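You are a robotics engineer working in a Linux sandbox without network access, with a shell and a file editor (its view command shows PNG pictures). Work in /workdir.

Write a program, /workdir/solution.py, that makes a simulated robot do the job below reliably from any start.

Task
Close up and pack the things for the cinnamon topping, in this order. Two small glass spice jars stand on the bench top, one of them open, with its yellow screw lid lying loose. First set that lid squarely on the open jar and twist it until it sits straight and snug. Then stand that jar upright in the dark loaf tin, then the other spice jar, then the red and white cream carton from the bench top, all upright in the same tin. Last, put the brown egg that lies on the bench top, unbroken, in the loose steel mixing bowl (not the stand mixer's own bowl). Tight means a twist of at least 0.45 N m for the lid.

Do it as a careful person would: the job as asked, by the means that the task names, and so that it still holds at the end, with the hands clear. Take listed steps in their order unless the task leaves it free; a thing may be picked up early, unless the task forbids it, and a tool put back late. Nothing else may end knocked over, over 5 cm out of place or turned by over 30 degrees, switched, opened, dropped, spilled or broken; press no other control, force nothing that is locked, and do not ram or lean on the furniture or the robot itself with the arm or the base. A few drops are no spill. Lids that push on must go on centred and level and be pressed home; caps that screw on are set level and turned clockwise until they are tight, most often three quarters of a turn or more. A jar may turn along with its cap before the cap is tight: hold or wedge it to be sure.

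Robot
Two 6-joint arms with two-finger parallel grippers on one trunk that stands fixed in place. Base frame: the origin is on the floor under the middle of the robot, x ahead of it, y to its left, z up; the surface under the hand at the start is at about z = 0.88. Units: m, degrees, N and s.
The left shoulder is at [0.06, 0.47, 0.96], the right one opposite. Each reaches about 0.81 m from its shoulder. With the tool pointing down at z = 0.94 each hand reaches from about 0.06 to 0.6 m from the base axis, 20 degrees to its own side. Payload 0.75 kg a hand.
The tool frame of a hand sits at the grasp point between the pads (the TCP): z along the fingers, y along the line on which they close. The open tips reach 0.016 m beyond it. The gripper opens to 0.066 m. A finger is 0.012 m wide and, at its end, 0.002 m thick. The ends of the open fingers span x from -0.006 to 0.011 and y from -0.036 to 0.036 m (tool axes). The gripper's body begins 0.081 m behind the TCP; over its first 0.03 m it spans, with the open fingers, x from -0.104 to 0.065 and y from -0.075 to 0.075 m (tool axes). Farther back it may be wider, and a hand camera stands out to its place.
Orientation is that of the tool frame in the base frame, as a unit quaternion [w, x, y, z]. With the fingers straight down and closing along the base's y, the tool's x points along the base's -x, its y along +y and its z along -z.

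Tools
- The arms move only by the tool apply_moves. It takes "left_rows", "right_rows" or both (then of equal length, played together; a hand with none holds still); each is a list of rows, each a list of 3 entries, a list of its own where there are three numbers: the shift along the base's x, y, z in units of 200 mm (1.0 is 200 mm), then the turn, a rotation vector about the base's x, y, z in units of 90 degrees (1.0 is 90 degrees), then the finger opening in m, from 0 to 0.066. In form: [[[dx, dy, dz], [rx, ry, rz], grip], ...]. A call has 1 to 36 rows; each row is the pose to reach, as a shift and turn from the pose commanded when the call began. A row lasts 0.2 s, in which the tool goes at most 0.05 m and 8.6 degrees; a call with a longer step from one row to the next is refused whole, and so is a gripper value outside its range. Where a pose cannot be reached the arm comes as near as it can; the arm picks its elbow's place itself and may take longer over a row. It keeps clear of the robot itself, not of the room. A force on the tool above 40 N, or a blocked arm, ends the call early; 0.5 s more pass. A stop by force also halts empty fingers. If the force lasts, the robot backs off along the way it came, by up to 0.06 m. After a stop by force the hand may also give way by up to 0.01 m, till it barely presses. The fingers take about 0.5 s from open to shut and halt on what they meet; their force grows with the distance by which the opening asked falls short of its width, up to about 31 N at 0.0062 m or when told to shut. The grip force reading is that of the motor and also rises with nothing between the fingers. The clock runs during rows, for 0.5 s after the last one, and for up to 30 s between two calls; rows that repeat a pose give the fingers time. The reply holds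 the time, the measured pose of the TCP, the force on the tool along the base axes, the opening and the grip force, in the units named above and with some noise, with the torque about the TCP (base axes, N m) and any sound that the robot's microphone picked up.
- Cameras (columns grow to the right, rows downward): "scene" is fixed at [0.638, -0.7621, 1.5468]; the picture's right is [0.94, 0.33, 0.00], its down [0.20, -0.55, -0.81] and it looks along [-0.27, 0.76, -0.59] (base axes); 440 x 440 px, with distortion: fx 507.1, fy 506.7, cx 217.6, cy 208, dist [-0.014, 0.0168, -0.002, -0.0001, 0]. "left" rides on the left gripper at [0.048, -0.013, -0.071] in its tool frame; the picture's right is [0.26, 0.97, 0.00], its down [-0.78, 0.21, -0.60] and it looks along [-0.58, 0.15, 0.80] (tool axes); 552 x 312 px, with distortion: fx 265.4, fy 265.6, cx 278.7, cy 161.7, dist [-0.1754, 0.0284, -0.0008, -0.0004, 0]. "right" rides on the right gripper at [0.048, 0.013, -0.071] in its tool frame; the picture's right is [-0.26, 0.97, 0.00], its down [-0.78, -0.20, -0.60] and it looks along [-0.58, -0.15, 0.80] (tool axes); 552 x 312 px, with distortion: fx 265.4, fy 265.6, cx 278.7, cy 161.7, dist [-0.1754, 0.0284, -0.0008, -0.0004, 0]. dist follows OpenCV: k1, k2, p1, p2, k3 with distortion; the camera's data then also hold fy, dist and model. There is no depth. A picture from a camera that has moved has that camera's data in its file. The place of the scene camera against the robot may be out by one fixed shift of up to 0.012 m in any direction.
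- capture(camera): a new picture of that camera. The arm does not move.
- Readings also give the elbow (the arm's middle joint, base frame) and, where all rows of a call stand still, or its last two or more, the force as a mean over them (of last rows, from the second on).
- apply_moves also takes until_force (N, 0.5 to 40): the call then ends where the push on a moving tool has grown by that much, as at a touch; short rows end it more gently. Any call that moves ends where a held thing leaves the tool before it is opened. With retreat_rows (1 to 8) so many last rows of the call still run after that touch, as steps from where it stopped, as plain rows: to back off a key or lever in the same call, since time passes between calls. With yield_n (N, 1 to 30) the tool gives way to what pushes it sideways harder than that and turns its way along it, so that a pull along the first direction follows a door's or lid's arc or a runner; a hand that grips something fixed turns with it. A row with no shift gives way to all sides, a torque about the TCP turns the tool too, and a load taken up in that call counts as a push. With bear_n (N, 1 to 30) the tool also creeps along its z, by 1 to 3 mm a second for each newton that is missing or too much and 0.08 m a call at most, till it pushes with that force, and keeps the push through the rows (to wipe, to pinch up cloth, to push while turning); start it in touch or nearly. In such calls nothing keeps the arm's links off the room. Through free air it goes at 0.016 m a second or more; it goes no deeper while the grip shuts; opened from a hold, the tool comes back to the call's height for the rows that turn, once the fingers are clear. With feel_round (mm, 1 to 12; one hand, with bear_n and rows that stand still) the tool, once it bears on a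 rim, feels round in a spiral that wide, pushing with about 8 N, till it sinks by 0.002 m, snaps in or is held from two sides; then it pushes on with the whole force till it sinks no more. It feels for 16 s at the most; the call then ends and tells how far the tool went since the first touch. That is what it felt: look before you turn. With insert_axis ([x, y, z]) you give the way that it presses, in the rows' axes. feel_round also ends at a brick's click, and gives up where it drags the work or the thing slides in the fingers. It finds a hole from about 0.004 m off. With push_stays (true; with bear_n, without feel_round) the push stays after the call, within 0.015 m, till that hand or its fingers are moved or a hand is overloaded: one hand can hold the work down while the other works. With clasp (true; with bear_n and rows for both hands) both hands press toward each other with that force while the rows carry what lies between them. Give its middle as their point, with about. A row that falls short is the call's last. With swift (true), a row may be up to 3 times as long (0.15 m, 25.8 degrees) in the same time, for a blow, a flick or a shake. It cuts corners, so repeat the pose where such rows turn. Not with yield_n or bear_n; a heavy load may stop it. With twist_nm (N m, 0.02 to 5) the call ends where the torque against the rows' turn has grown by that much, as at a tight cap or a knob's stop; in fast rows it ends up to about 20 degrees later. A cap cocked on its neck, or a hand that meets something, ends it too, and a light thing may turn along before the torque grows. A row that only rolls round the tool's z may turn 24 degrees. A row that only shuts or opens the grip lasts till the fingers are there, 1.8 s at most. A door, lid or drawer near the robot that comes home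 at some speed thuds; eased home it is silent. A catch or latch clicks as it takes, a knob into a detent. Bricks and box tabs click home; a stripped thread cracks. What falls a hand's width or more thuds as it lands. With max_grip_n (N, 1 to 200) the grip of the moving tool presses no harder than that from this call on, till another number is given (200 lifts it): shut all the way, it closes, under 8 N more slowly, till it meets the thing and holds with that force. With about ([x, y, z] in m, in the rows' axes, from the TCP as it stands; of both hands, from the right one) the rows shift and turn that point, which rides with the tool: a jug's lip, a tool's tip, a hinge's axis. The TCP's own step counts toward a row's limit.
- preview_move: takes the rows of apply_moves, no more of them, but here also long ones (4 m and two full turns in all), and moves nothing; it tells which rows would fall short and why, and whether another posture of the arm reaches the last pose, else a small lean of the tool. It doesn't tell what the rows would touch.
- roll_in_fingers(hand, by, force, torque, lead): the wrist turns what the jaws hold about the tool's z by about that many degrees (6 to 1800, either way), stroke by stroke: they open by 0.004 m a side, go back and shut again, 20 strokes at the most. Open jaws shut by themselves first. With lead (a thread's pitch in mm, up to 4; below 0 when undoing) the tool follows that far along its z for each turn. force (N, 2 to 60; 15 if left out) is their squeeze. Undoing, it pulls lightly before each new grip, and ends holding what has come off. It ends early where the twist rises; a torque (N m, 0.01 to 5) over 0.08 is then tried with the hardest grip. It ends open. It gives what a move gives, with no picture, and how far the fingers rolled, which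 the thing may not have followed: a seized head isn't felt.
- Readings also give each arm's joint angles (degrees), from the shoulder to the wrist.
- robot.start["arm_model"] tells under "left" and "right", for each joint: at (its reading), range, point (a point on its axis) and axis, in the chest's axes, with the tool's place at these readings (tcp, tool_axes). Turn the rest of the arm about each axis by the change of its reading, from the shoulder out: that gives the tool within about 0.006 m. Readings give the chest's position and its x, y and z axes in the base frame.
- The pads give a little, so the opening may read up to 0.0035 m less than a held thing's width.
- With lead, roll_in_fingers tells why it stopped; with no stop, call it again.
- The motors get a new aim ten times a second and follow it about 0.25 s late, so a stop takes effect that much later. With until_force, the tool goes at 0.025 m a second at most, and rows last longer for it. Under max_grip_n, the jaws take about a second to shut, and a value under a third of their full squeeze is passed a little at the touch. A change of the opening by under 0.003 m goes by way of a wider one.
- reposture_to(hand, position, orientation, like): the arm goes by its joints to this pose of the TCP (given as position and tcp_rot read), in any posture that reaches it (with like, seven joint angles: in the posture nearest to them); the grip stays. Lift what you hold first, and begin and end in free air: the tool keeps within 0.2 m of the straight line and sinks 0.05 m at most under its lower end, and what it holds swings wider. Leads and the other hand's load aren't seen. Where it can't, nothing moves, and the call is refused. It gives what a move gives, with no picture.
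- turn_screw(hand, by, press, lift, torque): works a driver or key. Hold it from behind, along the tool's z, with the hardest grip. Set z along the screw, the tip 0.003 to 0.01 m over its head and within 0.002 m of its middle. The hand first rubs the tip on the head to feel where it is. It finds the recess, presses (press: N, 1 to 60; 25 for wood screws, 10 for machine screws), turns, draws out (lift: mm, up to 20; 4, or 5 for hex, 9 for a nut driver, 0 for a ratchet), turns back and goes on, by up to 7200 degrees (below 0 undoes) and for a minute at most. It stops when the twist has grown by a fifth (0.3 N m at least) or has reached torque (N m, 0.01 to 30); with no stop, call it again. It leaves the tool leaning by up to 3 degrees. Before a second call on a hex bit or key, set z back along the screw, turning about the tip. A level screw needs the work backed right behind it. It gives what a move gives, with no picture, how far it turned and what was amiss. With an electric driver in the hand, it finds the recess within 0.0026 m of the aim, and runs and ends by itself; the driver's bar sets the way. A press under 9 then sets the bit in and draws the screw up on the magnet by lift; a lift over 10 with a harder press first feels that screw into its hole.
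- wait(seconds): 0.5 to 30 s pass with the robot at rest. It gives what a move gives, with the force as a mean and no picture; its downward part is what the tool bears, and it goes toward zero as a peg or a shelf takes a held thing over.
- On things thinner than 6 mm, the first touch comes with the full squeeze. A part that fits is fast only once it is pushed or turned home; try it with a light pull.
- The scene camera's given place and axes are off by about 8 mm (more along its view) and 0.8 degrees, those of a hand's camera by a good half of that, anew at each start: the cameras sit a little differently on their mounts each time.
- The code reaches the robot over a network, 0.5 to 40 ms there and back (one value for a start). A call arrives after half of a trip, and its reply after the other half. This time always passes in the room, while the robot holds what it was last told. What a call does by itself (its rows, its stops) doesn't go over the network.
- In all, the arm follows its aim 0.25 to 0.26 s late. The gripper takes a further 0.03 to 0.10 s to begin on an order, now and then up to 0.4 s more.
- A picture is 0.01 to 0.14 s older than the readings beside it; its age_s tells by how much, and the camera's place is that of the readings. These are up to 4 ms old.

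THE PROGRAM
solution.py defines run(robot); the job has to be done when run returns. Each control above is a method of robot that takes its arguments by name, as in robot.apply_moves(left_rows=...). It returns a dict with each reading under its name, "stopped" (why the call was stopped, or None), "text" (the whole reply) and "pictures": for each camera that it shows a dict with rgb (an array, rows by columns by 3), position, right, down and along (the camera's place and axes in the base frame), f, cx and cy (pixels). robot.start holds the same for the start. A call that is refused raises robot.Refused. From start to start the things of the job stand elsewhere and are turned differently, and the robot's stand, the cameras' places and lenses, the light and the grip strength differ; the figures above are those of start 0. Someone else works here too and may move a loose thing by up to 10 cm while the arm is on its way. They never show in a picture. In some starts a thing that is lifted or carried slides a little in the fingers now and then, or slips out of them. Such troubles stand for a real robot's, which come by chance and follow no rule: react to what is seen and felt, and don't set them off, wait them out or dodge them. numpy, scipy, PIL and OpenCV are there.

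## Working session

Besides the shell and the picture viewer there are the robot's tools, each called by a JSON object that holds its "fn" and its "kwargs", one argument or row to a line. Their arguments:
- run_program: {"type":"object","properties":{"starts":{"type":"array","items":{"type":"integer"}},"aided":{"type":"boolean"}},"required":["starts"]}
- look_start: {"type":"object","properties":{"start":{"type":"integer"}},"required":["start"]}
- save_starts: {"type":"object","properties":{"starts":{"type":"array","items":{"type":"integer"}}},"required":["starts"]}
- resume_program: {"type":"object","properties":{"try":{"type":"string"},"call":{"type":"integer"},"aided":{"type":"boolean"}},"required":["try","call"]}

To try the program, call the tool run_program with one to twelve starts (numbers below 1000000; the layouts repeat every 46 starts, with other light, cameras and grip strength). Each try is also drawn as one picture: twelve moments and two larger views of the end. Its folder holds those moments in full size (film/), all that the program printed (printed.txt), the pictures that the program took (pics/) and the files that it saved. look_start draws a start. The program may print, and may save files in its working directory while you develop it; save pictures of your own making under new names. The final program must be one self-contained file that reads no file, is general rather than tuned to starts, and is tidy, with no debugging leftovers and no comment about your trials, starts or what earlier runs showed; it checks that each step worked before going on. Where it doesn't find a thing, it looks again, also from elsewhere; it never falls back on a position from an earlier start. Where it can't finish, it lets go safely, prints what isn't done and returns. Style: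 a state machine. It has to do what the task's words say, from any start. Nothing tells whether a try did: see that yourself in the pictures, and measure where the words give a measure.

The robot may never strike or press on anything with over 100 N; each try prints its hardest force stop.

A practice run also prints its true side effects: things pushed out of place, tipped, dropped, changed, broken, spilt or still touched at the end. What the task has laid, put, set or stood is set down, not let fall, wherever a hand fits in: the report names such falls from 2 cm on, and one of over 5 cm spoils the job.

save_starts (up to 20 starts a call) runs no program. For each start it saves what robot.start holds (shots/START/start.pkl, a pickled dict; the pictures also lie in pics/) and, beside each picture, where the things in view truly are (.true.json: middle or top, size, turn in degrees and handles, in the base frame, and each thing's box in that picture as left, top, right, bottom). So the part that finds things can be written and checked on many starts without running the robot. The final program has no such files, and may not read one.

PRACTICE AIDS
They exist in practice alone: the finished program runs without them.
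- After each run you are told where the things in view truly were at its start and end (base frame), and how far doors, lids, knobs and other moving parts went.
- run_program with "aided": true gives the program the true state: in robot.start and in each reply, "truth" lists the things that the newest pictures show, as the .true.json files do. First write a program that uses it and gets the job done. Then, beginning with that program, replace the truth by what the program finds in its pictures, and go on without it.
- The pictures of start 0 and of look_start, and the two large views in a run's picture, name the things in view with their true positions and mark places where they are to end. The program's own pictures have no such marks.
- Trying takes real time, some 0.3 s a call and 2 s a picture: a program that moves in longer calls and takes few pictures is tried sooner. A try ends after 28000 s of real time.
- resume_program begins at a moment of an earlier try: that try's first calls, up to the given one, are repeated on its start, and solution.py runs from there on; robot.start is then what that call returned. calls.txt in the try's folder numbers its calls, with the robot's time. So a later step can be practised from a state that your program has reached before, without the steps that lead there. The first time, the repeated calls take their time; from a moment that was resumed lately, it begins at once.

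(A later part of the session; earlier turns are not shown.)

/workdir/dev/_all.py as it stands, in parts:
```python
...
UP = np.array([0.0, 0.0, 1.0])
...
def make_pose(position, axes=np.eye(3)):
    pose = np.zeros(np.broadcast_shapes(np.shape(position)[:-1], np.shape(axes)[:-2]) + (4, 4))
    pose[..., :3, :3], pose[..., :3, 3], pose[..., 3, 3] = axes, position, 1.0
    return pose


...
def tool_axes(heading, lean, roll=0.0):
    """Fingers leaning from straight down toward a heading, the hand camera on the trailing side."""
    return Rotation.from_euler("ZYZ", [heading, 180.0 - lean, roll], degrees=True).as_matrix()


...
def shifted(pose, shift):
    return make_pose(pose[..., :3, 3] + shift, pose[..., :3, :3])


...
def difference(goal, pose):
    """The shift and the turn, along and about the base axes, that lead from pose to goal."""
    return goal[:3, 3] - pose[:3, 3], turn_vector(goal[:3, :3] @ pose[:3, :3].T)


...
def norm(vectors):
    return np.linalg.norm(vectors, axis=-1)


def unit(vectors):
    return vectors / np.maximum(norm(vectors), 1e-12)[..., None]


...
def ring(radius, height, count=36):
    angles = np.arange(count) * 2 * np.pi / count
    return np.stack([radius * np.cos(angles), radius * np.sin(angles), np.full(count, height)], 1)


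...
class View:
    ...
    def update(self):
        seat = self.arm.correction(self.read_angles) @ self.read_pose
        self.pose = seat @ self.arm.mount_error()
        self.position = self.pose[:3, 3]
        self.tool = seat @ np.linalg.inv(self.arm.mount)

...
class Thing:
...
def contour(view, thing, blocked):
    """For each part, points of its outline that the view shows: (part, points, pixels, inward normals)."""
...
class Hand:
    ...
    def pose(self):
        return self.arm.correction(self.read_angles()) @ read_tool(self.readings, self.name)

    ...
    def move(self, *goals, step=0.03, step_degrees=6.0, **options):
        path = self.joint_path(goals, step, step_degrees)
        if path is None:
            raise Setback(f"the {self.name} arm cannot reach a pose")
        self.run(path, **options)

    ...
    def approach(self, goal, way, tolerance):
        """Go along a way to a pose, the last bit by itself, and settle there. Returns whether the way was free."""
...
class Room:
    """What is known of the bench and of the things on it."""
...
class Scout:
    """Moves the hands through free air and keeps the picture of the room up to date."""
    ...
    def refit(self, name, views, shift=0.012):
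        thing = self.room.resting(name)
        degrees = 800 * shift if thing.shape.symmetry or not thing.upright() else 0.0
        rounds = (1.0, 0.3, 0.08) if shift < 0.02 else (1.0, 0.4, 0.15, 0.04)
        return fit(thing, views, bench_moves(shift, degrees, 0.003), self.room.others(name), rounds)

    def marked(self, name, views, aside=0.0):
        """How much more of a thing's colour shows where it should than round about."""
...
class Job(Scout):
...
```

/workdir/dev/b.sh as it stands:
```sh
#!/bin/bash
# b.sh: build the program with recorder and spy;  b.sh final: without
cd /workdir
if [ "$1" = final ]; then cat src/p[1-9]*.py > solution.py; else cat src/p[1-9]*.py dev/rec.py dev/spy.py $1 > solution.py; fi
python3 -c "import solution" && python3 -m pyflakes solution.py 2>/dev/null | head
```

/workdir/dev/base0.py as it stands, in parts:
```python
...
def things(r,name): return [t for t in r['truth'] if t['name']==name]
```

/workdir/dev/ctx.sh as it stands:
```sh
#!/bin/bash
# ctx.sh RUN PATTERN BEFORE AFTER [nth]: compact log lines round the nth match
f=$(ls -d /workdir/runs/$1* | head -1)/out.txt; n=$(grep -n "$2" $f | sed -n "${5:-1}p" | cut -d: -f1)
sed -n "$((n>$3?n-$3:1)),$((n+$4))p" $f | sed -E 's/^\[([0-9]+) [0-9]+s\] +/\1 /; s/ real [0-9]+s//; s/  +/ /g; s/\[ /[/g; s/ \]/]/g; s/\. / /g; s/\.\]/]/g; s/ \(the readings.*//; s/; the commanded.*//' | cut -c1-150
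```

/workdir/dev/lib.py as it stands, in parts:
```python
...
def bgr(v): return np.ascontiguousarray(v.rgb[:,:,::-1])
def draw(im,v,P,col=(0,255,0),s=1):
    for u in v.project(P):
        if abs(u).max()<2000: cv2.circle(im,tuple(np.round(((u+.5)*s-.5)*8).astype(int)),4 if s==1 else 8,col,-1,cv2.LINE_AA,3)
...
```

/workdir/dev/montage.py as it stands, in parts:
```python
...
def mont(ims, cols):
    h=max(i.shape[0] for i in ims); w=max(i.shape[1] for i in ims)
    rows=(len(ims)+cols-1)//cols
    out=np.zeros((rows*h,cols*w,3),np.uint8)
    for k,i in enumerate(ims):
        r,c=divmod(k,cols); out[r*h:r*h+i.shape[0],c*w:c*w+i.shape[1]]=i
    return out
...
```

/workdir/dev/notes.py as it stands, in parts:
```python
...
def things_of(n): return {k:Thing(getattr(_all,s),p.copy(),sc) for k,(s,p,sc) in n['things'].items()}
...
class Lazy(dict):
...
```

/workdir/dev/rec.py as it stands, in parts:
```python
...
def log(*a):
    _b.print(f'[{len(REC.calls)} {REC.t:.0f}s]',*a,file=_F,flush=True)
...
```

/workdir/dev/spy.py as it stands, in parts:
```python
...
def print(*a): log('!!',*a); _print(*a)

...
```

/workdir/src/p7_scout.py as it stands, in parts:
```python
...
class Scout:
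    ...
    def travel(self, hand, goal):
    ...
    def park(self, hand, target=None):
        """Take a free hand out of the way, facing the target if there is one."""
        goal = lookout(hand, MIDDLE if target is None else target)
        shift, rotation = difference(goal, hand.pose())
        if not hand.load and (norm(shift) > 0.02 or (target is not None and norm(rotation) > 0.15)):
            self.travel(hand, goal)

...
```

```bash
cd /workdir; bash dev/ctx.sh 028_start5 "the jar is not where" 22 22 | cut -c1-140; for s in 1 3 11 14; do echo "--- $s"; grep -E "INJECT|find (open|other|carton)|sight (open|other)|truth (spice|single)|!!" runs/028_start$s/out.txt | sed -n '/INJECT/,$p' | cut -c1-150 | awk '!s[substr($0,index($0,"]"))]++' | head -24; done
```

```text
89 r [0.3007 -0.0249 1.0095] err [0.3 0.6 -0.6] 0.2 F [15 25 7] w 0.0377 
90 r [0.2996 -0.0257 1.0036] err [-0.7 -0.2 8.4] 0.8 F [13 23 11] w 0.0377 press 
91 r [0.2989 -0.025 1.0118] err [0.1 -1.2 1.7] 0.3 F [-12 -24 -9] w 0.0377 
92 r [0.2988 -0.0232 1.0105] err [0 0.6 0.4] 0.2 F [-13 -25 -10] w 0.0377 
93 r [0.2972 -0.0234 1.004] err [-1.5 0.4 8.8] 0.8 F [13 23 12] w 0.0377 press 
94 r [0.2978 -0.0255 1.0091] err [0.7 -0 -1] 0.2 F [-11 -19 -7] w 0.0377 
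95 r [0.2979 -0.0258 1.0096] err [0.7 -0.3 -0.5] 0.2 F [7 12 -2] w 0.0377 
96 r [0.2961 -0.0247 0.9971] err [-1.1 0.8 2] 0.4 F [15 27 8] w 0.0377 press 
97 r [0.2968 -0.0247 0.9915] err [-0.4 0.8 2.4] 0.6 F [8 16 17] w 0.0377 press 
98 r [0.2971 -0.0244 0.9915] err [-0.1 1 7.4] 1.1 F [9 16 23] w 0.0377 press 
100 grip r 0.051699999999999996 w 0.0519 0.2 [0.2972 -0.0244 0.9914] 
101 r [0.2967 -0.0251 1.0653] err [-0.4 -0.7 -1.1] 0.4 F [-14 -26 -14] w 0.0519 
101 == review lid
102 truth spice jar [0.294, -0.026, 0.93] -45.0 0
102 truth lid [0.294, -0.026, 0.977] -90.0 0
103 r [0.2709 -0.3804 1.1694] err [0.9 -0.3 -0.6] 0.7 F [10 1 11] w 0.0519 
105 sight lid [102] d [-1.9 1.8 -1.4] [0.2965 -0.0232 0.9697] tilt0 s0.51 
105 track lid [102] d [0 -0 0] 0.52 wide [-0 -0 1] 0.50
105 == choose lid
105 == hold_jar lid
107 l [0.2374 -0.014 0.9227] err [-1.9 0.7 -1.3] 0.5 F [0 -2 5] w 0.066 
108 sight open jar [108] d [-4.6 3.2 3.2] [0.2937 -0.0218 0.8853] tilt0 s0.45 NOT SEEN
108 !! Setback in hold_jar: the jar is not where it was
108 == recover open jar
109 l [0.18 -0.004 0.9211] err [1.6 -0.6 -1.7] 0.4 F [-2 -16 -10] w 0.066 
109 == review open jar
112 l [0.2706 0.3805 1.1725] err [0.6 0.5 2.5] 0.2 F [8 -1 7] w 0.066 
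114 sight open jar [110] d [-8.2 3.1 3.9] [0.2901 -0.0219 0.886] tilt0 s0.52 
114 track open jar [110] d [-3 0 -2] 0.45 wide [-1 0 -1] 0.46
114 track lid [110] d [-4 3 -1] 0.36 wide [-1 3 1] 0.33
114 == choose open jar
114 == hold_jar open jar
116 l [0.2303 -0.0127 0.9264] err [-0.8 -1.1 -1.6] 0.2 F [1 -2 5] w 0.066 
117 sight open jar [117] d [6.1 -0.1 -2.8] [0.2962 -0.022 0.8832] tilt0 s0.50 
118 l [0.2372 -0.0099 0.9241] err [0 1.8 -1] 0.2 F [-1 -5 4] w 0.066 
119 l [0.2861 -0.0203 0.9266] err [1.7 -0.3 1.5] 0.2 F [-2 15 5] w 0.066 
120 l [0.2954 -0.022 0.9257] err [-0.8 0.1 0.6] 0.2 F [-2 15 6] w 0.066 
121 grip l 0.0 w 0.0398 29.2 [0.2957 -0.0225 0.9252] 
122 == tighten open jar
123 r [0.2952 -0.0242 1.0281] err [-0.9 -1.7 -1.1] 0.9 F [-3 -5 1] w 0.0598 
124 sight open jar [124] d [1.8 0.5 -0.5] [0.2978 -0.0221 0.8826] tilt0 s0.53 
125 r [0.2978 -0.0212 1.0293] err [-0.1 0.8 0.7] 0.3 F [-13 -22 -10] w 0.0598 
126 r [0.2974 -0.0213 1.0028] err [-0.5 0.7 2.2] 0.2 F [16 26 8] w 0.0598 
127 r [0.2974 -0.0213 0.9885] err [-0.5 0.7 -0.2] 0.3 F [13 25 7] w 0.0598 
128 grip r 0.0 w 0.0381 28.6 [0.2985 -0.0218 0.9886] 
--- 1
[150 298s]    INJECT drop open jar 4 11
[151 300s] !! Setback in carry: the right arm was stopped: None
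[155 304s]       truth spice jar [0.344, -0.056, 0.93] 40.0 0
[170 336s]    find open jar 6 [ 0.3416 -0.0539  0.8818] tilt0 s0.74
[172 345s]    sight open jar [172] d [-0.5  0.2  0.2] [ 0.3411 -0.0538  0.882 ] tilt0 s0.76 
[177 352s]       truth spice jar [0.344, -0.056, 1.021] 39.0 0
[180 355s]       truth spice jar [0.442, -0.074, 1.02] 84.0 0
[190 366s]       truth spice jar [0.442, -0.071, 0.934] 84.0 0
[193 372s]    sight open jar [190, 192, 193] d [-0.4  0.8  0.5] [ 0.4384 -0.0693  0.8872] tilt0 s0.65 
[195 379s]    sight other jar [195] d [ 0.7 -0.8  0.5] [0.3092 0.0295 0.8831] tilt0 s0.78 
[201 387s]       truth spice jar [0.311, 0.031, 1.016] -108.0 0
[203 389s]    INJECT drop other jar 4 10
[204 391s] !! Setback in carry: the left arm was stopped: None
[208 394s]       truth spice jar [0.161, 0.723, 0.022] 101.0 90
[210 400s]       truth spice jar [0.16, 0.73, 0.022] 101.0 90
[211 400s]    sight other jar [210] d [-7.5 -9.1  4.5] [ 0.4326 -0.0143  0.8873] tilt1 s0.27 NOT SEEN
[227 438s]    find other jar 8 NOT FOUND
[251 495s]    find other jar 11 NOT FOUND
[285 574s]    find other jar 16 [ 0.8113 -0.4883  0.9027] tilt90 s0.54
[285 574s] !! Setback in choose: there is no way to move the other jar
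[290 587s]    sight other jar [290] d [-4.7  0.5 -0.5] [ 0.8066 -0.4878  0.9022] tilt90 s0.38 
[293 587s]    sight other jar [293] d [-5.   0.5 -0. ] [ 0.8063 -0.4878  0.9027] tilt90 s0.39 
[296 587s]    sight other jar [296] d [ 1.9 -0.5 -0.5] [ 0.8082 -0.4883  0.9022] tilt90 s0.37 
[299 587s]    sight other jar [299] d [ 1.9 -0.2 -0.4] [ 0.8081 -0.4879  0.9023] tilt90 s0.38 
--- 3
[156 310s]    INJECT drop open jar 3 13
[157 311s] !! Setback in carry: the right arm was stopped: None
[161 315s]       truth spice jar [8.142, -5.235, -59.953] 78.0 21
[165 324s]    sight open jar [164, 165] d [-7.9 13.   1.5] [ 0.4179 -0.0435  0.8832] tilt1 s0.13 NOT SEEN
[177 352s]    find open jar 6 NOT FOUND
[201 408s]    find open jar 11 NOT FOUND
[235 487s]    find open jar 16 [ 0.8681 -0.4297  0.8987] tilt90 s0.51
[235 487s] !! Setback in choose: there is no way to move the open jar
[240 499s]    sight open jar [236] d [-11.6  -1.3   3. ] [ 0.8564 -0.4311  0.9017] tilt90 s0.47 
[243 499s]    sight open jar [241, 243] d [ 7.6  1.9 -0.5] [ 0.864  -0.4292  0.9012] tilt90 s0.38 NOT SEEN
[246 499s]    sight open jar [244, 246] d [ 6.4  1.8 -1. ] [ 0.8628 -0.4293  0.9007] tilt90 s0.34 NOT SEEN
[249 499s]    sight open jar [247, 249] d [2.1 1.7 0. ] [ 0.8585 -0.4294  0.9017] tilt90 s0.40 
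[252 499s]    sight open jar [250, 252] d [ 2.9  0.9 -0.7] [ 0.8615 -0.4285  0.901 ] tilt90 s0.36 
[255 499s]    sight open jar [253, 255] d [9.3 1.5 0.7] [ 0.8679 -0.4279  0.9024] tilt90 s0.40 
[255 499s] !! Not done: stand the open jar in the tin; stand the other jar in the tin; stand the carton in the tin; put the egg in the bowl
--- 11
[156 311s]    INJECT drop open jar 1 11
[157 312s] !! Setback in carry: the right arm was stopped: None
[165 323s]    sight open jar [165] d [ 4.2 -0.3 -0. ] [ 0.422  -0.0556  0.8813] tilt0 s0.11 NOT SEEN
[177 351s]    find open jar 6 [ 0.3408 -0.0347  0.8805] tilt0 s0.79
[180 360s]    sight open jar [180] d [-0.5 -0.2  0.9] [ 0.3403 -0.0348  0.8813] tilt0 s0.71 
[188 370s]       truth spice jar [0.491, -0.071, 1.017] 22.0 0
[197 380s]       truth spice jar [0.493, -0.07, 0.934] 22.0 0
[200 386s]    sight open jar [197, 200] d [ 1.9  3.  -1.3] [ 0.496  -0.0746  0.884 ] tilt0 s0.65 
[202 392s]    sight other jar [202] d [ 0.3 -1.7 -1.8] [0.4322 0.2502 0.8795] tilt0 s0.78 
[207 399s]       truth spice jar [0.425, 0.258, 1.022] -79.0 0
[209 403s]    INJECT drop other jar 9 17
[210 404s] !! Setback in carry: the left arm was stopped: None
[214 408s]       truth spice jar [0.501, -0.083, 0.934] 18.0 0
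[214 408s]       truth spice jar [0.478, -0.008, 0.906] 175.0 90
[218 416s]    sight other jar [217] d [ -4.9 -10.7   4. ] [0.482  0.0197 0.8853] tilt0 s0.14 NOT SEEN
[230 445s]    find other jar 6 [0.4882 0.0347 0.9056] tilt90 s0.69
[242 477s]    find open jar 6 [ 0.504  -0.0889  0.8843] tilt0 s0.78
[242 477s] !! Setback in choose: there is no way to move the other jar
[245 477s]    sight other jar [243, 244] d [ 1.2 -2.7  0.5] [0.4894 0.032  0.906 ] tilt90 s0.51 
[248 477s]    sight other jar [246, 247] d [-1.  -1.3  0.7] [0.4884 0.0307 0.9067] tilt90 s0.52 
[251 477s]    sight other jar [249, 250] d [ 0.7 -0.4 -1.1] [0.489  0.0302 0.9056] tilt90 s0.50 
[254 477s]    sight other jar [252, 253] d [ 1.2 -1.3 -0.9] [0.4903 0.0289 0.9047] tilt90 s0.49 
[257 477s]    sight other jar [255, 256] d [0.2 0.9 0.5] [0.4905 0.0298 0.9052] tilt90 s0.51 
[260 477s]    sight other jar [258, 259] d [-0.5 -0.5 -0.3] [0.49   0.0293 0.9048] tilt90 s0.51 
--- 14
[147 296s]    INJECT drop open jar 6 11
[148 298s] !! Setback in carry: the right arm was stopped: None
[152 302s]       truth spice jar [0.444, -0.011, 0.906] -31.0 90
[155 307s]    sight open jar [155] d [ 9.1 -1.7  4. ] [ 0.4517 -0.0791  0.8843] tilt0 s0.15 NOT SEEN
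[167 334s]    find open jar 6 [ 0.419  -0.0608  0.9056] tilt90 s0.75
[170 346s]    sight open jar [170] d [-1.3  0.5 -0.5] [ 0.4178 -0.0604  0.9051] tilt90 s0.53 
[174 353s] !! Setback in pick: the fingers met something on the way to the open jar
[176 355s]       truth spice jar [0.439, -0.017, 0.905] -26.0 90
[179 363s]    sight open jar [176, 178, 179] d [ 0.5 -0.8  0.4] [ 0.4183 -0.0612  0.9055] tilt90 s0.55 
[182 372s]    sight open jar [182] d [-0.5 -1.3  0.1] [ 0.4178 -0.0624  0.9056] tilt90 s0.54 
[187 380s]       truth spice jar [0.438, -0.02, 0.906] -26.0 90
[190 387s]    sight open jar [187, 189, 190] d [-2.2 -7.   0.6] [ 0.4156 -0.0695  0.9062] tilt90 s0.57 
[193 397s]    sight open jar [193] d [ 0.2  0.5 -0.6] [ 0.4158 -0.069   0.9056] tilt90 s0.63 
[198 404s]       truth spice jar [0.443, -0.022, 0.906] -24.0 90
[201 412s]    sight open jar [198, 200, 201] d [ 7.7 -2.8  0.2] [ 0.4235 -0.0717  0.9059] tilt90 s0.58 
[204 421s]    sight open jar [204] d [ 1.8  4.1 -2.3] [ 0.4253 -0.0676  0.9035] tilt90 s0.54 
[213 437s]    sight open jar [210, 212, 213] d [-1.5 -3.4  4. ] [ 0.4238 -0.071   0.9075] tilt90 s0.56 
[215 446s]    sight open jar [215] d [ 1.   2.2 -2.4] [ 0.4248 -0.0688  0.9051] tilt90 s0.53 
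[221 454s]       truth spice jar [0.439, -0.024, 0.906] -20.0 90
[224 461s]    sight open jar [221, 223, 224] d [-3.3 -7.3  1.1] [ 0.4215 -0.0762  0.9062] tilt90 s0.58 
[252 528s]    sight open jar [242, 244, 246, 248, 250, 252] d [ 7.3 11.4 -0.6] [ 0.422  -0.0777  0.9056] tilt90 s0.71 
[254 536s]    sight open jar [254] d [ 0.5  6.7 -2.3] [ 0.4225 -0.071   0.9033] tilt90 s0.55 
[260 544s]       truth spice jar [0.433, -0.028, 0.906] -18.0 90
[263 552s]    sight open jar [260, 262, 263] d [-5.2 -8.3  3.3] [ 0.4173 -0.0793  0.9065] tilt90 s0.60 
```

```bash
cd /workdir/dev; cat > t50.py <<'E'
from notes import *
import _all
V=Lazy('028_start5'); D=V.D; ims=[]
for n in D['notes']:
    if n['kind']=='sight' and n['call'] in (105,108,114,117):
        S=Scout.__new__(Scout); S.room=Room(); S.things=S.room.things; S.things.update(things_of(n)); S.room.bench=n['bench']; S.false_alarms=collections.Counter()
        vs=[V[c] for c in n['views']]; th=Thing(getattr(_all,n['shape']),n['pose']); w=S.refit(n['name'],vs,.03)
        print(n['call'],n['score'],th.pose[:3,3]*1000,'wide',w.score,w.pose[:3,3]*1000,'mark',S.marked(n['name'],vs))
        im=(255*(bgr(vs[0])/255)**.7).astype(np.uint8)
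        for t,col in ((th,(0,255,0)),(w,(0,0,255))):
            for part,P,p,nn in contour(vs[0],t,vs[0].fingers): draw(im,vs[0],P,col)
        ims.append(im)
cv2.imwrite('/workdir/m1.png',mont(ims,2))
E
python3 t50.py; cd ..; for f in runs/02[3-8]*/out.txt; do awk '/== hold_jar/{h=1} h&&/sight open jar/{print $NF=="SEEN"?$(NF-2)" NOT":$NF; h=0}' $f; done | sort | tr '\n' ' '
```

```text
105 0.5061430931091309 [296.5  -23.2  969.69] wide 0.5016491 [296.26 -23.59 971.06] mark 0.5994369372415046
108 0.44655147194862366 [293.73 -21.82 885.28] wide 0.4354565 [293.83 -21.76 885.05] mark -0.19275522728761038
114 0.5230423212051392 [290.13 -21.89 886.02] wide 0.46096724 [288.65 -21.79 885.16] mark 0.7511595304434499
117 0.49924981594085693 [296.19 -21.97 883.18] wide 0.4975533 [296.08 -21.86 883.02] mark -0.002631664276123047
s0.42 s0.43 s0.44 s0.45 NOT s0.46 s0.49 s0.49 s0.50 s0.50 s0.50 s0.51 s0.51 s0.51 s0.51 s0.54 s0.55 s0.55 s0.56 s0.58 s0.58 s0.58 s0.59 s0.59 s0.61 s0.61 s0.63 s0.64 
```

View /workdir/m1.png

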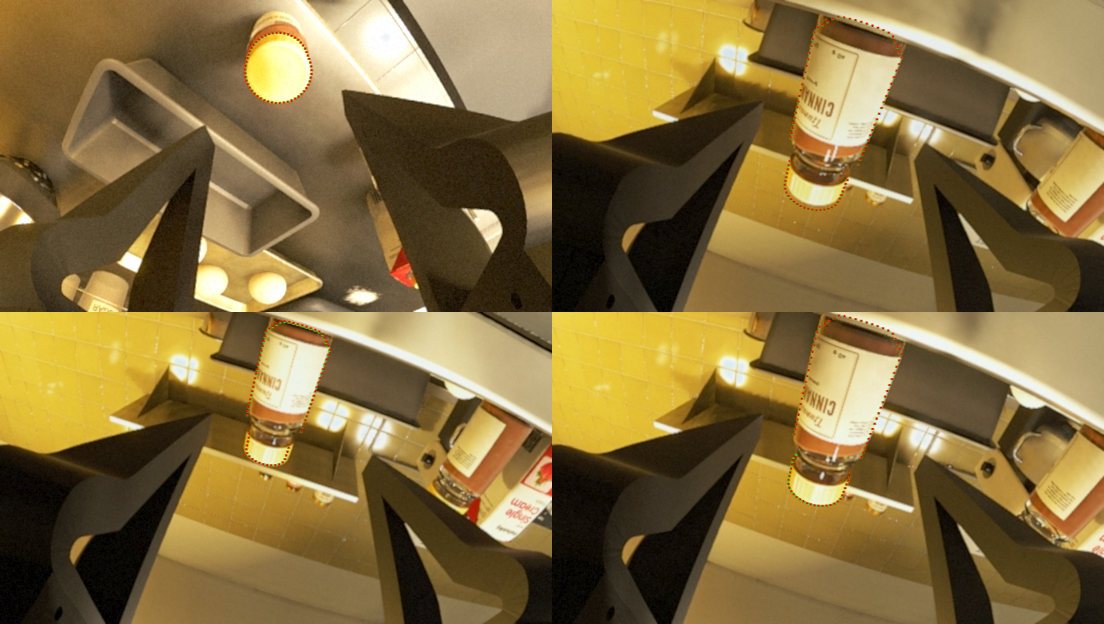

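```bash
cd /workdir; cat dev/t40.py; for f in runs/02[3578]*/out.txt runs/024*/out.txt; do echo -n "$(echo $f | cut -d/ -f2) "; awk '/== find_neck/{n=1} /== recover/{n=0} /== set_down lid/&&n{s=1;p=0} s&&/press/{ if (match($0,/err \[[^]]*\]/)) { e=substr($0,RSTART+5,RLENGTH-6); split(e,a," "); if (first==0 && a[3]>5) {p++} else first=1 } } s&&(/grip r/||/Setback/){printf "%s%s ", p, /Setback/?"X":""; s=0; first=0} END{print ""}' $f; done
```

```text
from notes import *
import re
for run in sorted(glob.glob('/workdir/runs/02[1-5]_*')):
    run=run.split('/')[-1]
    try: D=pickle.load(open(f'/workdir/runs/{run}/log.pkl','rb'))
    except Exception as e: continue
    out=open(f'/workdir/runs/{run}/out.txt').read().split('\n')
    for i,l in enumerate(out):
        if '== set_down lid' not in l: continue
        call=int(l[1:].split()[0])
        nxt=[x for x in out[i+1:] if '==' in x or '!!' in x][0]
        n=[n for n in D['notes'] if n['kind']=='load' and n['name']=='lid' and n['call']<=call][-1]
        T=things_of(n); lid=n['pose']; jar=T['open jar'].pose
        if norm((lid-jar)[:2,3])>.02: continue
        tr=D['calls'][n['call']-1][2].get('truth')
        if not tr: continue
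        tl=min([t for t in tr if t['name']=='lid'],key=lambda t:norm(np.array(t['centre'])-lid[:3,3]),default=None)
        js=[t for c in D['calls'][:n['call']+1] for t in c[2].get('truth',[]) if t['name']=='spice jar' and norm(np.array(t['centre'][:2])-jar[:2,3])<.02]
        if not tl or not js: print(run,call,'no truth'); continue
        el=np.array(tl['centre'][:2])-apply(lid,LID.middle)[:2]; ej=np.array(js[-1]['centre'][:2])-jar[:2,3]
        fn=[m for m in D['notes'] if m['kind']=='sight' and m['name']=='open jar' and m['call']<=call][-1]
        print(run,call,'lid',(el*1000).round(1),'jar',(ej*1000).round(1),'miss',((el-ej)*1000).round(1),f'{norm(el-ej)*1000:.1f}','jar z',round(jar[2,3],4),f"s{fn['score']:.2f} lid s{n['score']:.2f}",'tilt',tl.get('tilt'),'MISS' if '!!' in nxt else '')
023_start13 0 
023_start15 0 
023_start17 0 
023_start18 3 
023_start19 0 
023_start20 0 
023_start21 0 
023_start8 0 
025_start22 2X 2 
025_start24 2X 0 
025_start25 2X 
025_start26 0 
025_start27 0 
025_start28 0 
027_start25 4 
027_start26 1 
027_start27 5X 0 
028_start1 0 
028_start11 2 
028_start14 0 
028_start20 0 
028_start28 5X 5X 0 
028_start3 2 
028_start5 3 
028_start9 0 
024_start18 2X 
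024_start22 
024_start23 0 
024_start24 0 
024_start25 
024_start26 
```

```bash
cd /workdir; cat > dev/x1.py <<'E'

def _line_up(self,goal,tolerance,side,n=4):
    side=side*unit(np.cross(UP,goal[:3,3]-self.arm.shoulder))
    for k in range(n):
        self.move(shifted(goal,0.014*UP+side),shifted(goal,0.009*UP),goal,step=0.006)
        if norm(difference(goal,self.pose())[0][:2])<tolerance: break
    return k+1
def _run(robot):
    job=Job(robot); h=job.turner; rng=np.random.default_rng(1); R=collections.defaultdict(list)
    job.park(job.holder)
    for x,y in ((.29,-.03),(.29,-.2),(.34,-.1),(.39,-.18),(.39,-.05),(.34,-.28)):
        end=make_pose([x,y,1.06],tool_axes(rng.uniform(-30,90),0))
        job.travel(h,shifted(end,.036*UP))
        for m in 'ABC':
            h.move(shifted(end,.036*UP+rng.normal(0,.01,3)*[1,1,0])); h.move(shifted(end,.036*UP)); out=[]
            for aside in [0.0,*ring(.0016,0,4)][:4]:
                g=shifted(end,aside); k=0
                if m=='A': h.approach(shifted(g,.018*UP),-UP,.001)
                else: k=_line_up(h,shifted(g,.015*UP),.0005,.006 if m=='B' else 0.)
                a=difference(h.pose(),g)[0]
                h.move(shifted(g,.009*UP),step=.005,free=False); e=difference(h.pose(),shifted(g,.009*UP))[0]
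                R[m].append(norm(e[:2])); out.append(f'{k}:{(a[:2]*1000).round(1)}>{(e*1000).round(1)}')
            log('RES',x,y,m,*out)
    for m in R: log('RES',m,np.percentile(R[m],[25,50,75,100])*1000)
E
dev/b.sh dev/x1.py
```

```text
(no output)
```

{"fn": "run_program", "kwargs": {
  "starts": [28,5],
  "aided": true
}}

```text
start 28: the program crashed; ended at 7 s after 2 calls; force stops 0; side effects: none; picture: runs/029_start28/film.png
truly, at the start (base frame, m): spice jar middle [0.551, -0.223, 0.93], turned -38.0 degrees; tin top [0.54, 0.0, 0.884], turned -90.0 degrees; spice jar middle [0.383, 0.149, 0.93], turned -56.0 degrees; single cream carton middle [0.41, 0.254, 0.946], turned -83.0 degrees; egg middle [0.472, -0.349, 0.9], turned -129.0 degrees; bowl top [0.721, -0.33, 0.884], turned 12.0 degrees; lid middle [0.41, 0.254, 1.011], turned -83.0 degrees; lid middle [0.41, -0.12, 0.889], turned -90.0 degrees; lid middle [0.383, 0.149, 0.974], turned -56.0 degrees; loaf tin middle [0.54, 0.0, 0.915], turned -90.0 degrees
truly, at the end (base frame, m): spice jar middle [0.551, -0.223, 0.93], turned -38.0 degrees; tin top [0.54, 0.0, 0.884], turned -90.0 degrees; spice jar middle [0.383, 0.149, 0.93], turned -56.0 degrees; single cream carton middle [0.41, 0.254, 0.946], turned -83.0 degrees; egg middle [0.472, -0.349, 0.9], turned -129.0 degrees; bowl top [0.721, -0.33, 0.884], turned 12.0 degrees; lid middle [0.383, 0.149, 0.974], turned -56.0 degrees; lid middle [0.41, 0.254, 1.011], turned -83.0 degrees; lid middle [0.41, -0.12, 0.889], turned -90.0 degrees; loaf tin middle [0.54, 0.0, 0.915], turned -90.0 degrees
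Traceback (most recent call last):
  File "solution.py", line 1890, in run
    try: _run(REC)
         ~~~~^^^^^
  File "solution.py", line 2002, in _run
    h.move(shifted(end,.036*UP+rng.normal(0,.01,3)*[1,1,0])); h.move(shifted(end,.036*UP)); out=[]
    ~~~~~~^^^^^^^^^^^^^^^^^^^^^^^^^^^^^^^^^^^^^^^^^^^^^^^^^^
  File "solution.py", line 769, in move
    raise Setback(f"the {self.name} arm cannot reach a pose")
<run_path>.Setback: the right arm cannot reach a pose

start 5: the program crashed; ended at 8 s after 2 calls; force stops 0; side effects: none; picture: runs/029_start5/film.png
truly, at the start (base frame, m): spice jar middle [0.34, -0.264, 0.93], turned -75.0 degrees; spice jar middle [0.296, 0.14, 0.93], turned 69.0 degrees; single cream carton middle [0.331, 0.23, 0.946], turned 89.0 degrees; egg middle [0.457, -0.401, 0.899], turned 137.0 degrees; lid middle [0.331, 0.23, 1.011], turned 89.0 degrees; lid middle [0.31, -0.12, 0.889], turned -90.0 degrees; loaf tin middle [0.44, 0.0, 0.915], turned -90.0 degrees; lid middle [0.296, 0.14, 0.974], turned 69.0 degrees; stand mixer beater middle [0.7, 0.49, 1.011], turned to 0.0 degrees (shut 0.0, open 180.0); mixer bowl middle [0.7, 0.472, 0.996], turned -90.0 degrees; microwave power dial middle [0.646, 0.741, 1.074], turned to 180.0 degrees (shut 0.0, open 180.0)
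truly, at the end (base frame, m): spice jar middle [0.34, -0.264, 0.93], turned -75.0 degrees; tin top [0.44, 0.0, 0.884], turned -90.0 degrees; spice jar middle [0.296, 0.14, 0.93], turned 69.0 degrees; single cream carton middle [0.331, 0.23, 0.946], turned 89.0 degrees; egg middle [0.457, -0.401, 0.899], turned 137.0 degrees; lid middle [0.296, 0.14, 0.974], turned 69.0 degrees; lid middle [0.31, -0.12, 0.889], turned -90.0 degrees; lid middle [0.331, 0.23, 1.011], turned 89.0 degrees; loaf tin middle [0.44, 0.0, 0.915], turned -90.0 degrees; raw bun middle [0.616, 0.08, 0.902]; top steel cabinet drawer middle [0.514, -0.055, 0.745], slid to 0.0 (shut 0.0, open 0.475)
truly, parts that move: stand mixer beater turns from 0 (shut) to 180 (open) degrees: 0 at the start, 0 to 0 on the way, 0 at the end; microwave power dial turns from 0 (shut) to 180 (open) degrees: 180 at the start, 180 to 180 on the way, 180 at the end; top steel cabinet drawer slides from 0 (shut) to 475 (open) mm: 0 at the start, 0 to 0 on the way, 0 at the end
Traceback (most recent call last):
  File "solution.py", line 1890, in run
    try: _run(REC)
         ~~~~^^^^^
  File "solution.py", line 2002, in _run
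    h.move(shifted(end,.036*UP+rng.normal(0,.01,3)*[1,1,0])); h.move(shifted(end,.036*UP)); out=[]
    ~~~~~~^^^^^^^^^^^^^^^^^^^^^^^^^^^^^^^^^^^^^^^^^^^^^^^^^^
  File "solution.py", line 769, in move
    raise Setback(f"the {self.name} arm cannot reach a pose")
<run_path>.Setback: the right arm cannot reach a pose
```

```bash
cd /workdir; grep -h RES runs/029*/out.txt | sed -E 's/^\[[^]]*\] RES //; s/  +/ /g; s/\[ /[/g'
```

```text
(no output)
```

```bash
cd /workdir; sed -i 's/\[x,y,1.06\]/[x,y,0.997]/; s/(.29,-.03),(.29,-.2),(.34,-.1),(.39,-.18),(.39,-.05),(.34,-.28)/(.29,-.04),(.29,-.2),(.34,-.1),(.39,-.18),(.38,-.13),(.34,-.28)/; s/rng.normal(0,.01,3)/rng.normal(0,.004,3)/' dev/x1.py; dev/b.sh dev/x1.py
```

```text
(no output)
```

{"fn": "run_program", "kwargs": {
  "starts": [28,5],
  "aided": true
}}

```text
start 28: the program ran to its end; ended at 473 s after 278 calls; force stops 0; side effects: none; picture: runs/030_start28/film.png
truly, at the start (base frame, m): spice jar middle [0.551, -0.223, 0.93], turned -38.0 degrees; tin top [0.54, 0.0, 0.884], turned -90.0 degrees; spice jar middle [0.383, 0.149, 0.93], turned -56.0 degrees; single cream carton middle [0.41, 0.254, 0.946], turned -83.0 degrees; egg middle [0.472, -0.349, 0.9], turned -129.0 degrees; bowl top [0.721, -0.33, 0.884], turned 12.0 degrees; lid middle [0.41, 0.254, 1.011], turned -83.0 degrees; lid middle [0.41, -0.12, 0.889], turned -90.0 degrees; lid middle [0.383, 0.149, 0.974], turned -56.0 degrees; loaf tin middle [0.54, 0.0, 0.915], turned -90.0 degrees
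truly, at the end (base frame, m): spice jar middle [0.551, -0.223, 0.93], turned -38.0 degrees; tin top [0.54, 0.0, 0.884], turned -90.0 degrees; spice jar middle [0.383, 0.149, 0.93], turned -56.0 degrees; single cream carton middle [0.41, 0.254, 0.946], turned -83.0 degrees; egg middle [0.472, -0.349, 0.9], turned -129.0 degrees; bowl top [0.721, -0.33, 0.884], turned 12.0 degrees; lid middle [0.41, -0.12, 0.889], turned -90.0 degrees; lid middle [0.41, 0.254, 1.011], turned -83.0 degrees; lid middle [0.383, 0.149, 0.974], turned -56.0 degrees; loaf tin middle [0.54, 0.0, 0.915], turned -90.0 degrees; steel mixing bowl middle [0.721, -0.33, 0.927], turned 12.0 degrees; top steel cabinet drawer middle [0.614, -0.055, 0.745], slid to 0.0 (shut 0.0, open 0.475)
truly, parts that move: top steel cabinet drawer slides from 0 (shut) to 475 (open) mm: 0 at the start, 0 to 0 on the way, 0 at the end

start 5: the program ran to its end; ended at 573 s after 337 calls; force stops 0; side effects: none; picture: runs/030_start5/film.png
truly, at the start (base frame, m): spice jar middle [0.34, -0.264, 0.93], turned -75.0 degrees; spice jar middle [0.296, 0.14, 0.93], turned 69.0 degrees; single cream carton middle [0.331, 0.23, 0.946], turned 89.0 degrees; egg middle [0.457, -0.401, 0.899], turned 137.0 degrees; lid middle [0.331, 0.23, 1.011], turned 89.0 degrees; lid middle [0.31, -0.12, 0.889], turned -90.0 degrees; loaf tin middle [0.44, 0.0, 0.915], turned -90.0 degrees; lid middle [0.296, 0.14, 0.974], turned 69.0 degrees; stand mixer beater middle [0.7, 0.49, 1.011], turned to 0.0 degrees (shut 0.0, open 180.0); mixer bowl middle [0.7, 0.472, 0.996], turned -90.0 degrees; microwave power dial middle [0.646, 0.741, 1.074], turned to 180.0 degrees (shut 0.0, open 180.0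)
truly, at the end (base frame, m): spice jar middle [0.34, -0.264, 0.93], turned -75.0 degrees; tin top [0.44, 0.0, 0.884], turned -90.0 degrees; spice jar middle [0.296, 0.14, 0.93], turned 69.0 degrees; single cream carton middle [0.331, 0.23, 0.946], turned 89.0 degrees; egg middle [0.457, -0.401, 0.899], turned 137.0 degrees; lid middle [0.31, -0.12, 0.889], turned -90.0 degrees; lid middle [0.331, 0.23, 1.011], turned 89.0 degrees; lid middle [0.296, 0.14, 0.974], turned 69.0 degrees; loaf tin middle [0.44, 0.0, 0.915], turned -90.0 degrees; steel mixing bowl middle [0.689, -0.176, 0.927], turned -89.0 degrees; top steel cabinet drawer middle [0.514, -0.055, 0.745], slid to 0.0 (shut 0.0, open 0.475)
truly, parts that move: stand mixer beater turns from 0 (shut) to 180 (open) degrees: 0 at the start, 0 to 0 on the way, 0 at the end; microwave power dial turns from 0 (shut) to 180 (open) degrees: 180 at the start, 180 to 180 on the way, 180 at the end; top steel cabinet drawer slides from 0 (shut) to 475 (open) mm: 0 at the start, 0 to 0 on the way, 0 at the end; second steel cabinet drawer slides from 0 (shut) to 475 (open) mm: 0 at the start, 0 to 0 on the way, 0 at the end
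```

```bash
cd /workdir; grep -h RES runs/030*/out.txt | sed -E 's/^\[[^]]*\] RES //; s/  +/ /g; s/\[ /[/g'
```

```text
0.29 -0.04 A 0:[-0.4 -0.4]>[-0.8 0.2 -2.1] 0:[0.4 0.1]>[0.8 -0.1 2.2] 0:[0.1 -0.2]>[-0.2 0. 0.1] 0:[-0.4 0.2]>[-0.5 0.2 2.7]
0.29 -0.04 B 4:[-0.1 0.1]>[0.9 -0.6 -1.3] 1:[0.4 -0.1]>[0.3 -0.6 1.1] 1:[0.2 -0.4]>[-0.9 -0.1 -0.5] 2:[0. -0.4]>[1.1 -0.5 -0.3]
0.29 -0.04 C 4:[0.9 -0.7]>[-0.6 -0.4 -0.3] 1:[0.2 0.1]>[-0.3 -0.4 -1. ] 2:[-0.3 0.3]>[0.1 0.7 0.5] 1:[0.2 -0.4]>[0.2 0.1 -1.8]
0.29 -0.2 A 0:[-0.1 1.6]>[0.3 -0.8 0.2] 0:[-0.3 0.3]>[0.5 0.4 -0.6] 0:[0.2 0.5]>[1.1 -0.5 0.1] 0:[0.1 -0.8]>[0.7 0. 0.1]
0.29 -0.2 B 1:[0.2 -0.2]>[0.6 0.4 -0.3] 1:[0.1 0.2]>[0.2 0.2 -1.8] 1:[-0.1 0.3]>[0.2 0. -0.3] 4:[-1.2 0.5]>[0.1 0.3 -0.6]
0.29 -0.2 C 3:[-0.2 -0.1]>[0.1 0.2 0.1] 2:[-0.1 0.4]>[0. 0.1 0.2] 1:[0.1 -0.1]>[0. 0.3 0.6] 2:[-0.2 0. ]>[0.1 0.3 0.3]
0.34 -0.1 A 0:[0. 0.]>[-0.1 0.8 0.8] 0:[0.1 -0.1]>[0.7 0.5 1.4] 0:[0.4 0.1]>[-1.1 0.6 -1.4] 0:[-0.4 0.3]>[0.5 -0.9 -0.8]
0.34 -0.1 B 2:[0.4 0.2]>[0.3 -0.6 -1. ] 2:[-0.1 -0.3]>[0.2 -1.3 -4.5] 1:[-0.4 -0.1]>[-0.4 -0.7 -0.7] 4:[0.3 -0.4]>[-0.5 0.1 0.6]
0.34 -0.1 C 3:[0.3 -0.1]>[-0.4 0.6 2.4] 1:[0.2 0.2]>[1.1 -0.5 -0.8] 3:[0.1 -0.3]>[0.1 -0.1 1.7] 1:[0.2 0. ]>[-0.3 0.3 -0.3]
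0.39 -0.18 A 0:[0. -0.1]>[0.4 0.4 -1.4] 0:[0.6 -0.1]>[1.1 -1. -0.5] 0:[0.4 -0.4]>[0.5 0.3 -0.2] 0:[0.1 0.1]>[0.1 0.2 0.3]
0.39 -0.18 B 4:[-0.7 0.1]>[0.2 0.4 1.6] 4:[-0.5 0.6]>[0.2 -0.4 -1.7] 4:[-0.6 0.3]>[0.5 -0.4 -0.2] 1:[0.2 -0.2]>[0.3 0. -1.3]
0.39 -0.18 C 2:[0.4 0.1]>[-0. -0.2 -0.6] 3:[0.2 -0.1]>[0.2 0.1 0.2] 4:[0.4 0.7]>[-0.2 -0.7 1.6] 4:[-0.4 -1. ]>[0.6 0. -0.4]
0.38 -0.13 A 0:[0.1 -0.6]>[0.1 0.2 -1.5] 0:[0.1 0. ]>[0. 0.8 1.6] 0:[0.3 0. ]>[0.3 -1.6 -0.9] 0:[0. 0.6]>[1.7 0. 2.5]
0.38 -0.13 B 4:[-0.6 0.2]>[-0.1 -0.5 -2. ] 2:[-0.2 0.1]>[-0.1 0.2 -1.5] 2:[-0.2 0.1]>[-0.9 0.6 -1. ] 1:[0.2 -0.1]>[0.4 0.4 -3. ]
0.38 -0.13 C 2:[0.4 -0.1]>[-0.9 0.7 -1.2] 1:[-0.2 0.3]>[0.7 -0.5 2. ] 1:[0. 0.3]>[0.1 0.8 -3.5] 4:[-0.8 0.5]>[-0.3 -0.1 -1.1]
0.34 -0.28 A 0:[-0.1 0.4]>[0.9 -0.2 0.8] 0:[0.4 -0.5]>[0.1 0.7 0.2] 0:[-0.1 -0.8]>[0.7 0.8 -1.1] 0:[-0. 0.3]>[0.3 0.4 0. ]
0.34 -0.28 B 2:[0.2 0.1]>[-0.5 -0.2 -0.8] 2:[-0.2 0.3]>[0. 0. 0.4] 1:[-0.2 0.2]>[-0.4 0. -0.5] 4:[-0.5 0.2]>[0.1 0.1 0.1]
0.34 -0.28 C 4:[-0.9 0.4]>[-0.5 0.7 -0.1] 4:[-0.3 -0.5]>[-0. 0. 0.7] 2:[0.2 -0.4]>[0.5 -0.2 -1.2] 1:[-0.4 -0.2]>[-0.3 -0.3 -0.8]
A [0.5787 0.8062 1.0379 1.7 ]
B [0.3122 0.5242 0.7424 1.3153]
C [0.2236 0.4621 0.7228 1.2083]
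0.29 -0.04 A 0:[0.4 0. ]>[-0.9 0.5 0.3] 0:[-0.1 0.1]>[-0.5 0.5 0.9] 0:[0. -0.8]>[-0.2 -0.8 -0.9] 0:[0.2 -0.2]>[1.6 0.7 0.6]
0.29 -0.04 B 1:[-0.4 -0.1]>[-0.7 -0.1 -0.1] 1:[-0.4 0. ]>[0. 0.2 -2.4] 4:[-1.9 0.8]>[1. -0.1 -0.6] 4:[-0.2 0.4]>[-0.4 0.1 -2.1]
0.29 -0.04 C 4:[-2.7 1.8]>[1. -0.7 0.5] 4:[-0.2 -0.1]>[-0.3 -0.6 0. ] 3:[-0.2 -0.2]>[-0.8 -0.8 -2.5] 1:[0.1 -0.1]>[0.4 0.6 2.2]
0.29 -0.2 A 0:[0. 0.3]>[-0.4 0.5 0.3] 0:[0.3 0.2]>[0. -0.8 0.6] 0:[0.4 0.1]>[-0.5 0.7 0.1] 0:[-0.6 -0.7]>[0.4 1.1 0.8]
0.29 -0.2 B 4:[0.6 0.2]>[-0.9 0.8 0.6] 4:[-0.2 -0.5]>[0.7 -0.2 -0.6] 4:[-0.6 -0.7]>[0.1 -0.1 0.5] 4:[0.1 -0.7]>[-0.4 0.3 0.2]
0.29 -0.2 C 4:[1.3 -0.8]>[-0.4 1.2 0.8] 1:[-0.3 0. ]>[-0.2 0.6 1.2] 4:[1.5 0.9]>[-0.7 -0.7 0.1] 1:[0.3 0. ]>[-0.1 -0.7 0.4]
0.34 -0.1 A 0:[0. 0.3]>[-0.2 -0.1 -0.3] 0:[-0.3 -0.5]>[0.2 1.2 -2. ] 0:[0.8 -0.3]>[0.6 0.8 1.3] 0:[0.1 0. ]>[-0.1 0.1 4.1]
0.34 -0.1 B 4:[-1.1 -0.5]>[1.5 -1.3 0.2] 4:[0.6 0.6]>[-0.4 -0.8 -1.8] 2:[0.5 0. ]>[-0.4 0.5 2.1] 4:[-0.7 -0.3]>[0.5 0.6 2.1]
0.34 -0.1 C 3:[0.3 0.2]>[1. 0.1 1.9] 4:[0.1 -0.1]>[-0.1 0. 0.7] 1:[-0.1 -0.2]>[-0.2 -0.4 -0.7] 1:[0.4 -0.3]>[-0.1 0.6 -2.8]
0.39 -0.18 A 0:[-0.9 1. ]>[0.1 -0.3 0.2] 0:[-0.5 -0.2]>[0.6 -1. 0.3] 0:[-0.5 0.6]>[-1.3 -0.4 -0.3] 0:[0.4 0.3]>[-0.3 1.2 1.6]
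0.39 -0.18 B 4:[1.4 -0.7]>[0. 0.3 2.7] 2:[0.3 0.3]>[0.2 0.3 -0.8] 4:[0. -0.4]>[-1.3 -0.8 1.7] 4:[-1.2 -0.5]>[0.6 0.6 2.1]
0.39 -0.18 C 4:[-1.8 -0.7]>[-0.6 0.7 0.9] 1:[-0.3 0.2]>[-0.2 0.6 2.2] 4:[0.5 -0.5]>[0.3 0.5 -0.7] 3:[-0.1 -0.2]>[0.7 0.6 -0.2]
0.38 -0.13 A 0:[0.5 0.1]>[0.4 -0.8 -1.3] 0:[-0.4 -0.3]>[-0.4 0.6 0.7] 0:[0. 0.]>[-0.9 0.4 1.7] 0:[0.2 -0.3]>[-1.6 -0.4 -2.5]
0.38 -0.13 B 4:[0.6 -0.1]>[0. -0.8 -2. ] 4:[0.1 -0.9]>[-0.3 -0.4 1.5] 4:[-0.6 -1.2]>[0.3 0.5 -2.4] 3:[0.2 0.2]>[0.3 1. -3.4]
0.38 -0.13 C 1:[-0.2 -0.2]>[0.1 0.1 1.4] 3:[-0.2 -0.2]>[0.2 -0.6 -2.8] 1:[-0. 0.1]>[0.6 -0.8 1.2] 3:[-0.4 -0.2]>[0.2 0.2 1.7]
0.34 -0.28 A 0:[-0.9 -0.1]>[0.9 0.5 1.3] 0:[-0.4 0.6]>[1.2 0.8 0.8] 0:[-0.2 -0.2]>[0.3 -0.4 1.5] 0:[-0.3 0. ]>[-0.5 -0.7 1.9]
0.34 -0.28 B 4:[-0.6 0.5]>[-0.2 -0.6 -1. ] 2:[0.4 -0.1]>[0.6 1.4 -1. ] 2:[-0.2 -0.4]>[0.2 0.4 -0.8] 4:[-0.1 -1.1]>[-0.2 0.7 -0.9]
0.34 -0.28 C 4:[-0.7 -0. ]>[-0.3 0.3 0.4] 4:[0.8 1.4]>[-0.1 0.3 -0.5] 4:[0.2 -1.6]>[0.8 0.3 1.4] 4:[0.3 -1. ]>[-0.2 -0.1 -0.6]
A [0.7176 0.9397 1.182 1.7464]
B [0.4868 0.7176 0.9221 1.9849]
C [0.4415 0.6516 0.939 1.2649]
```

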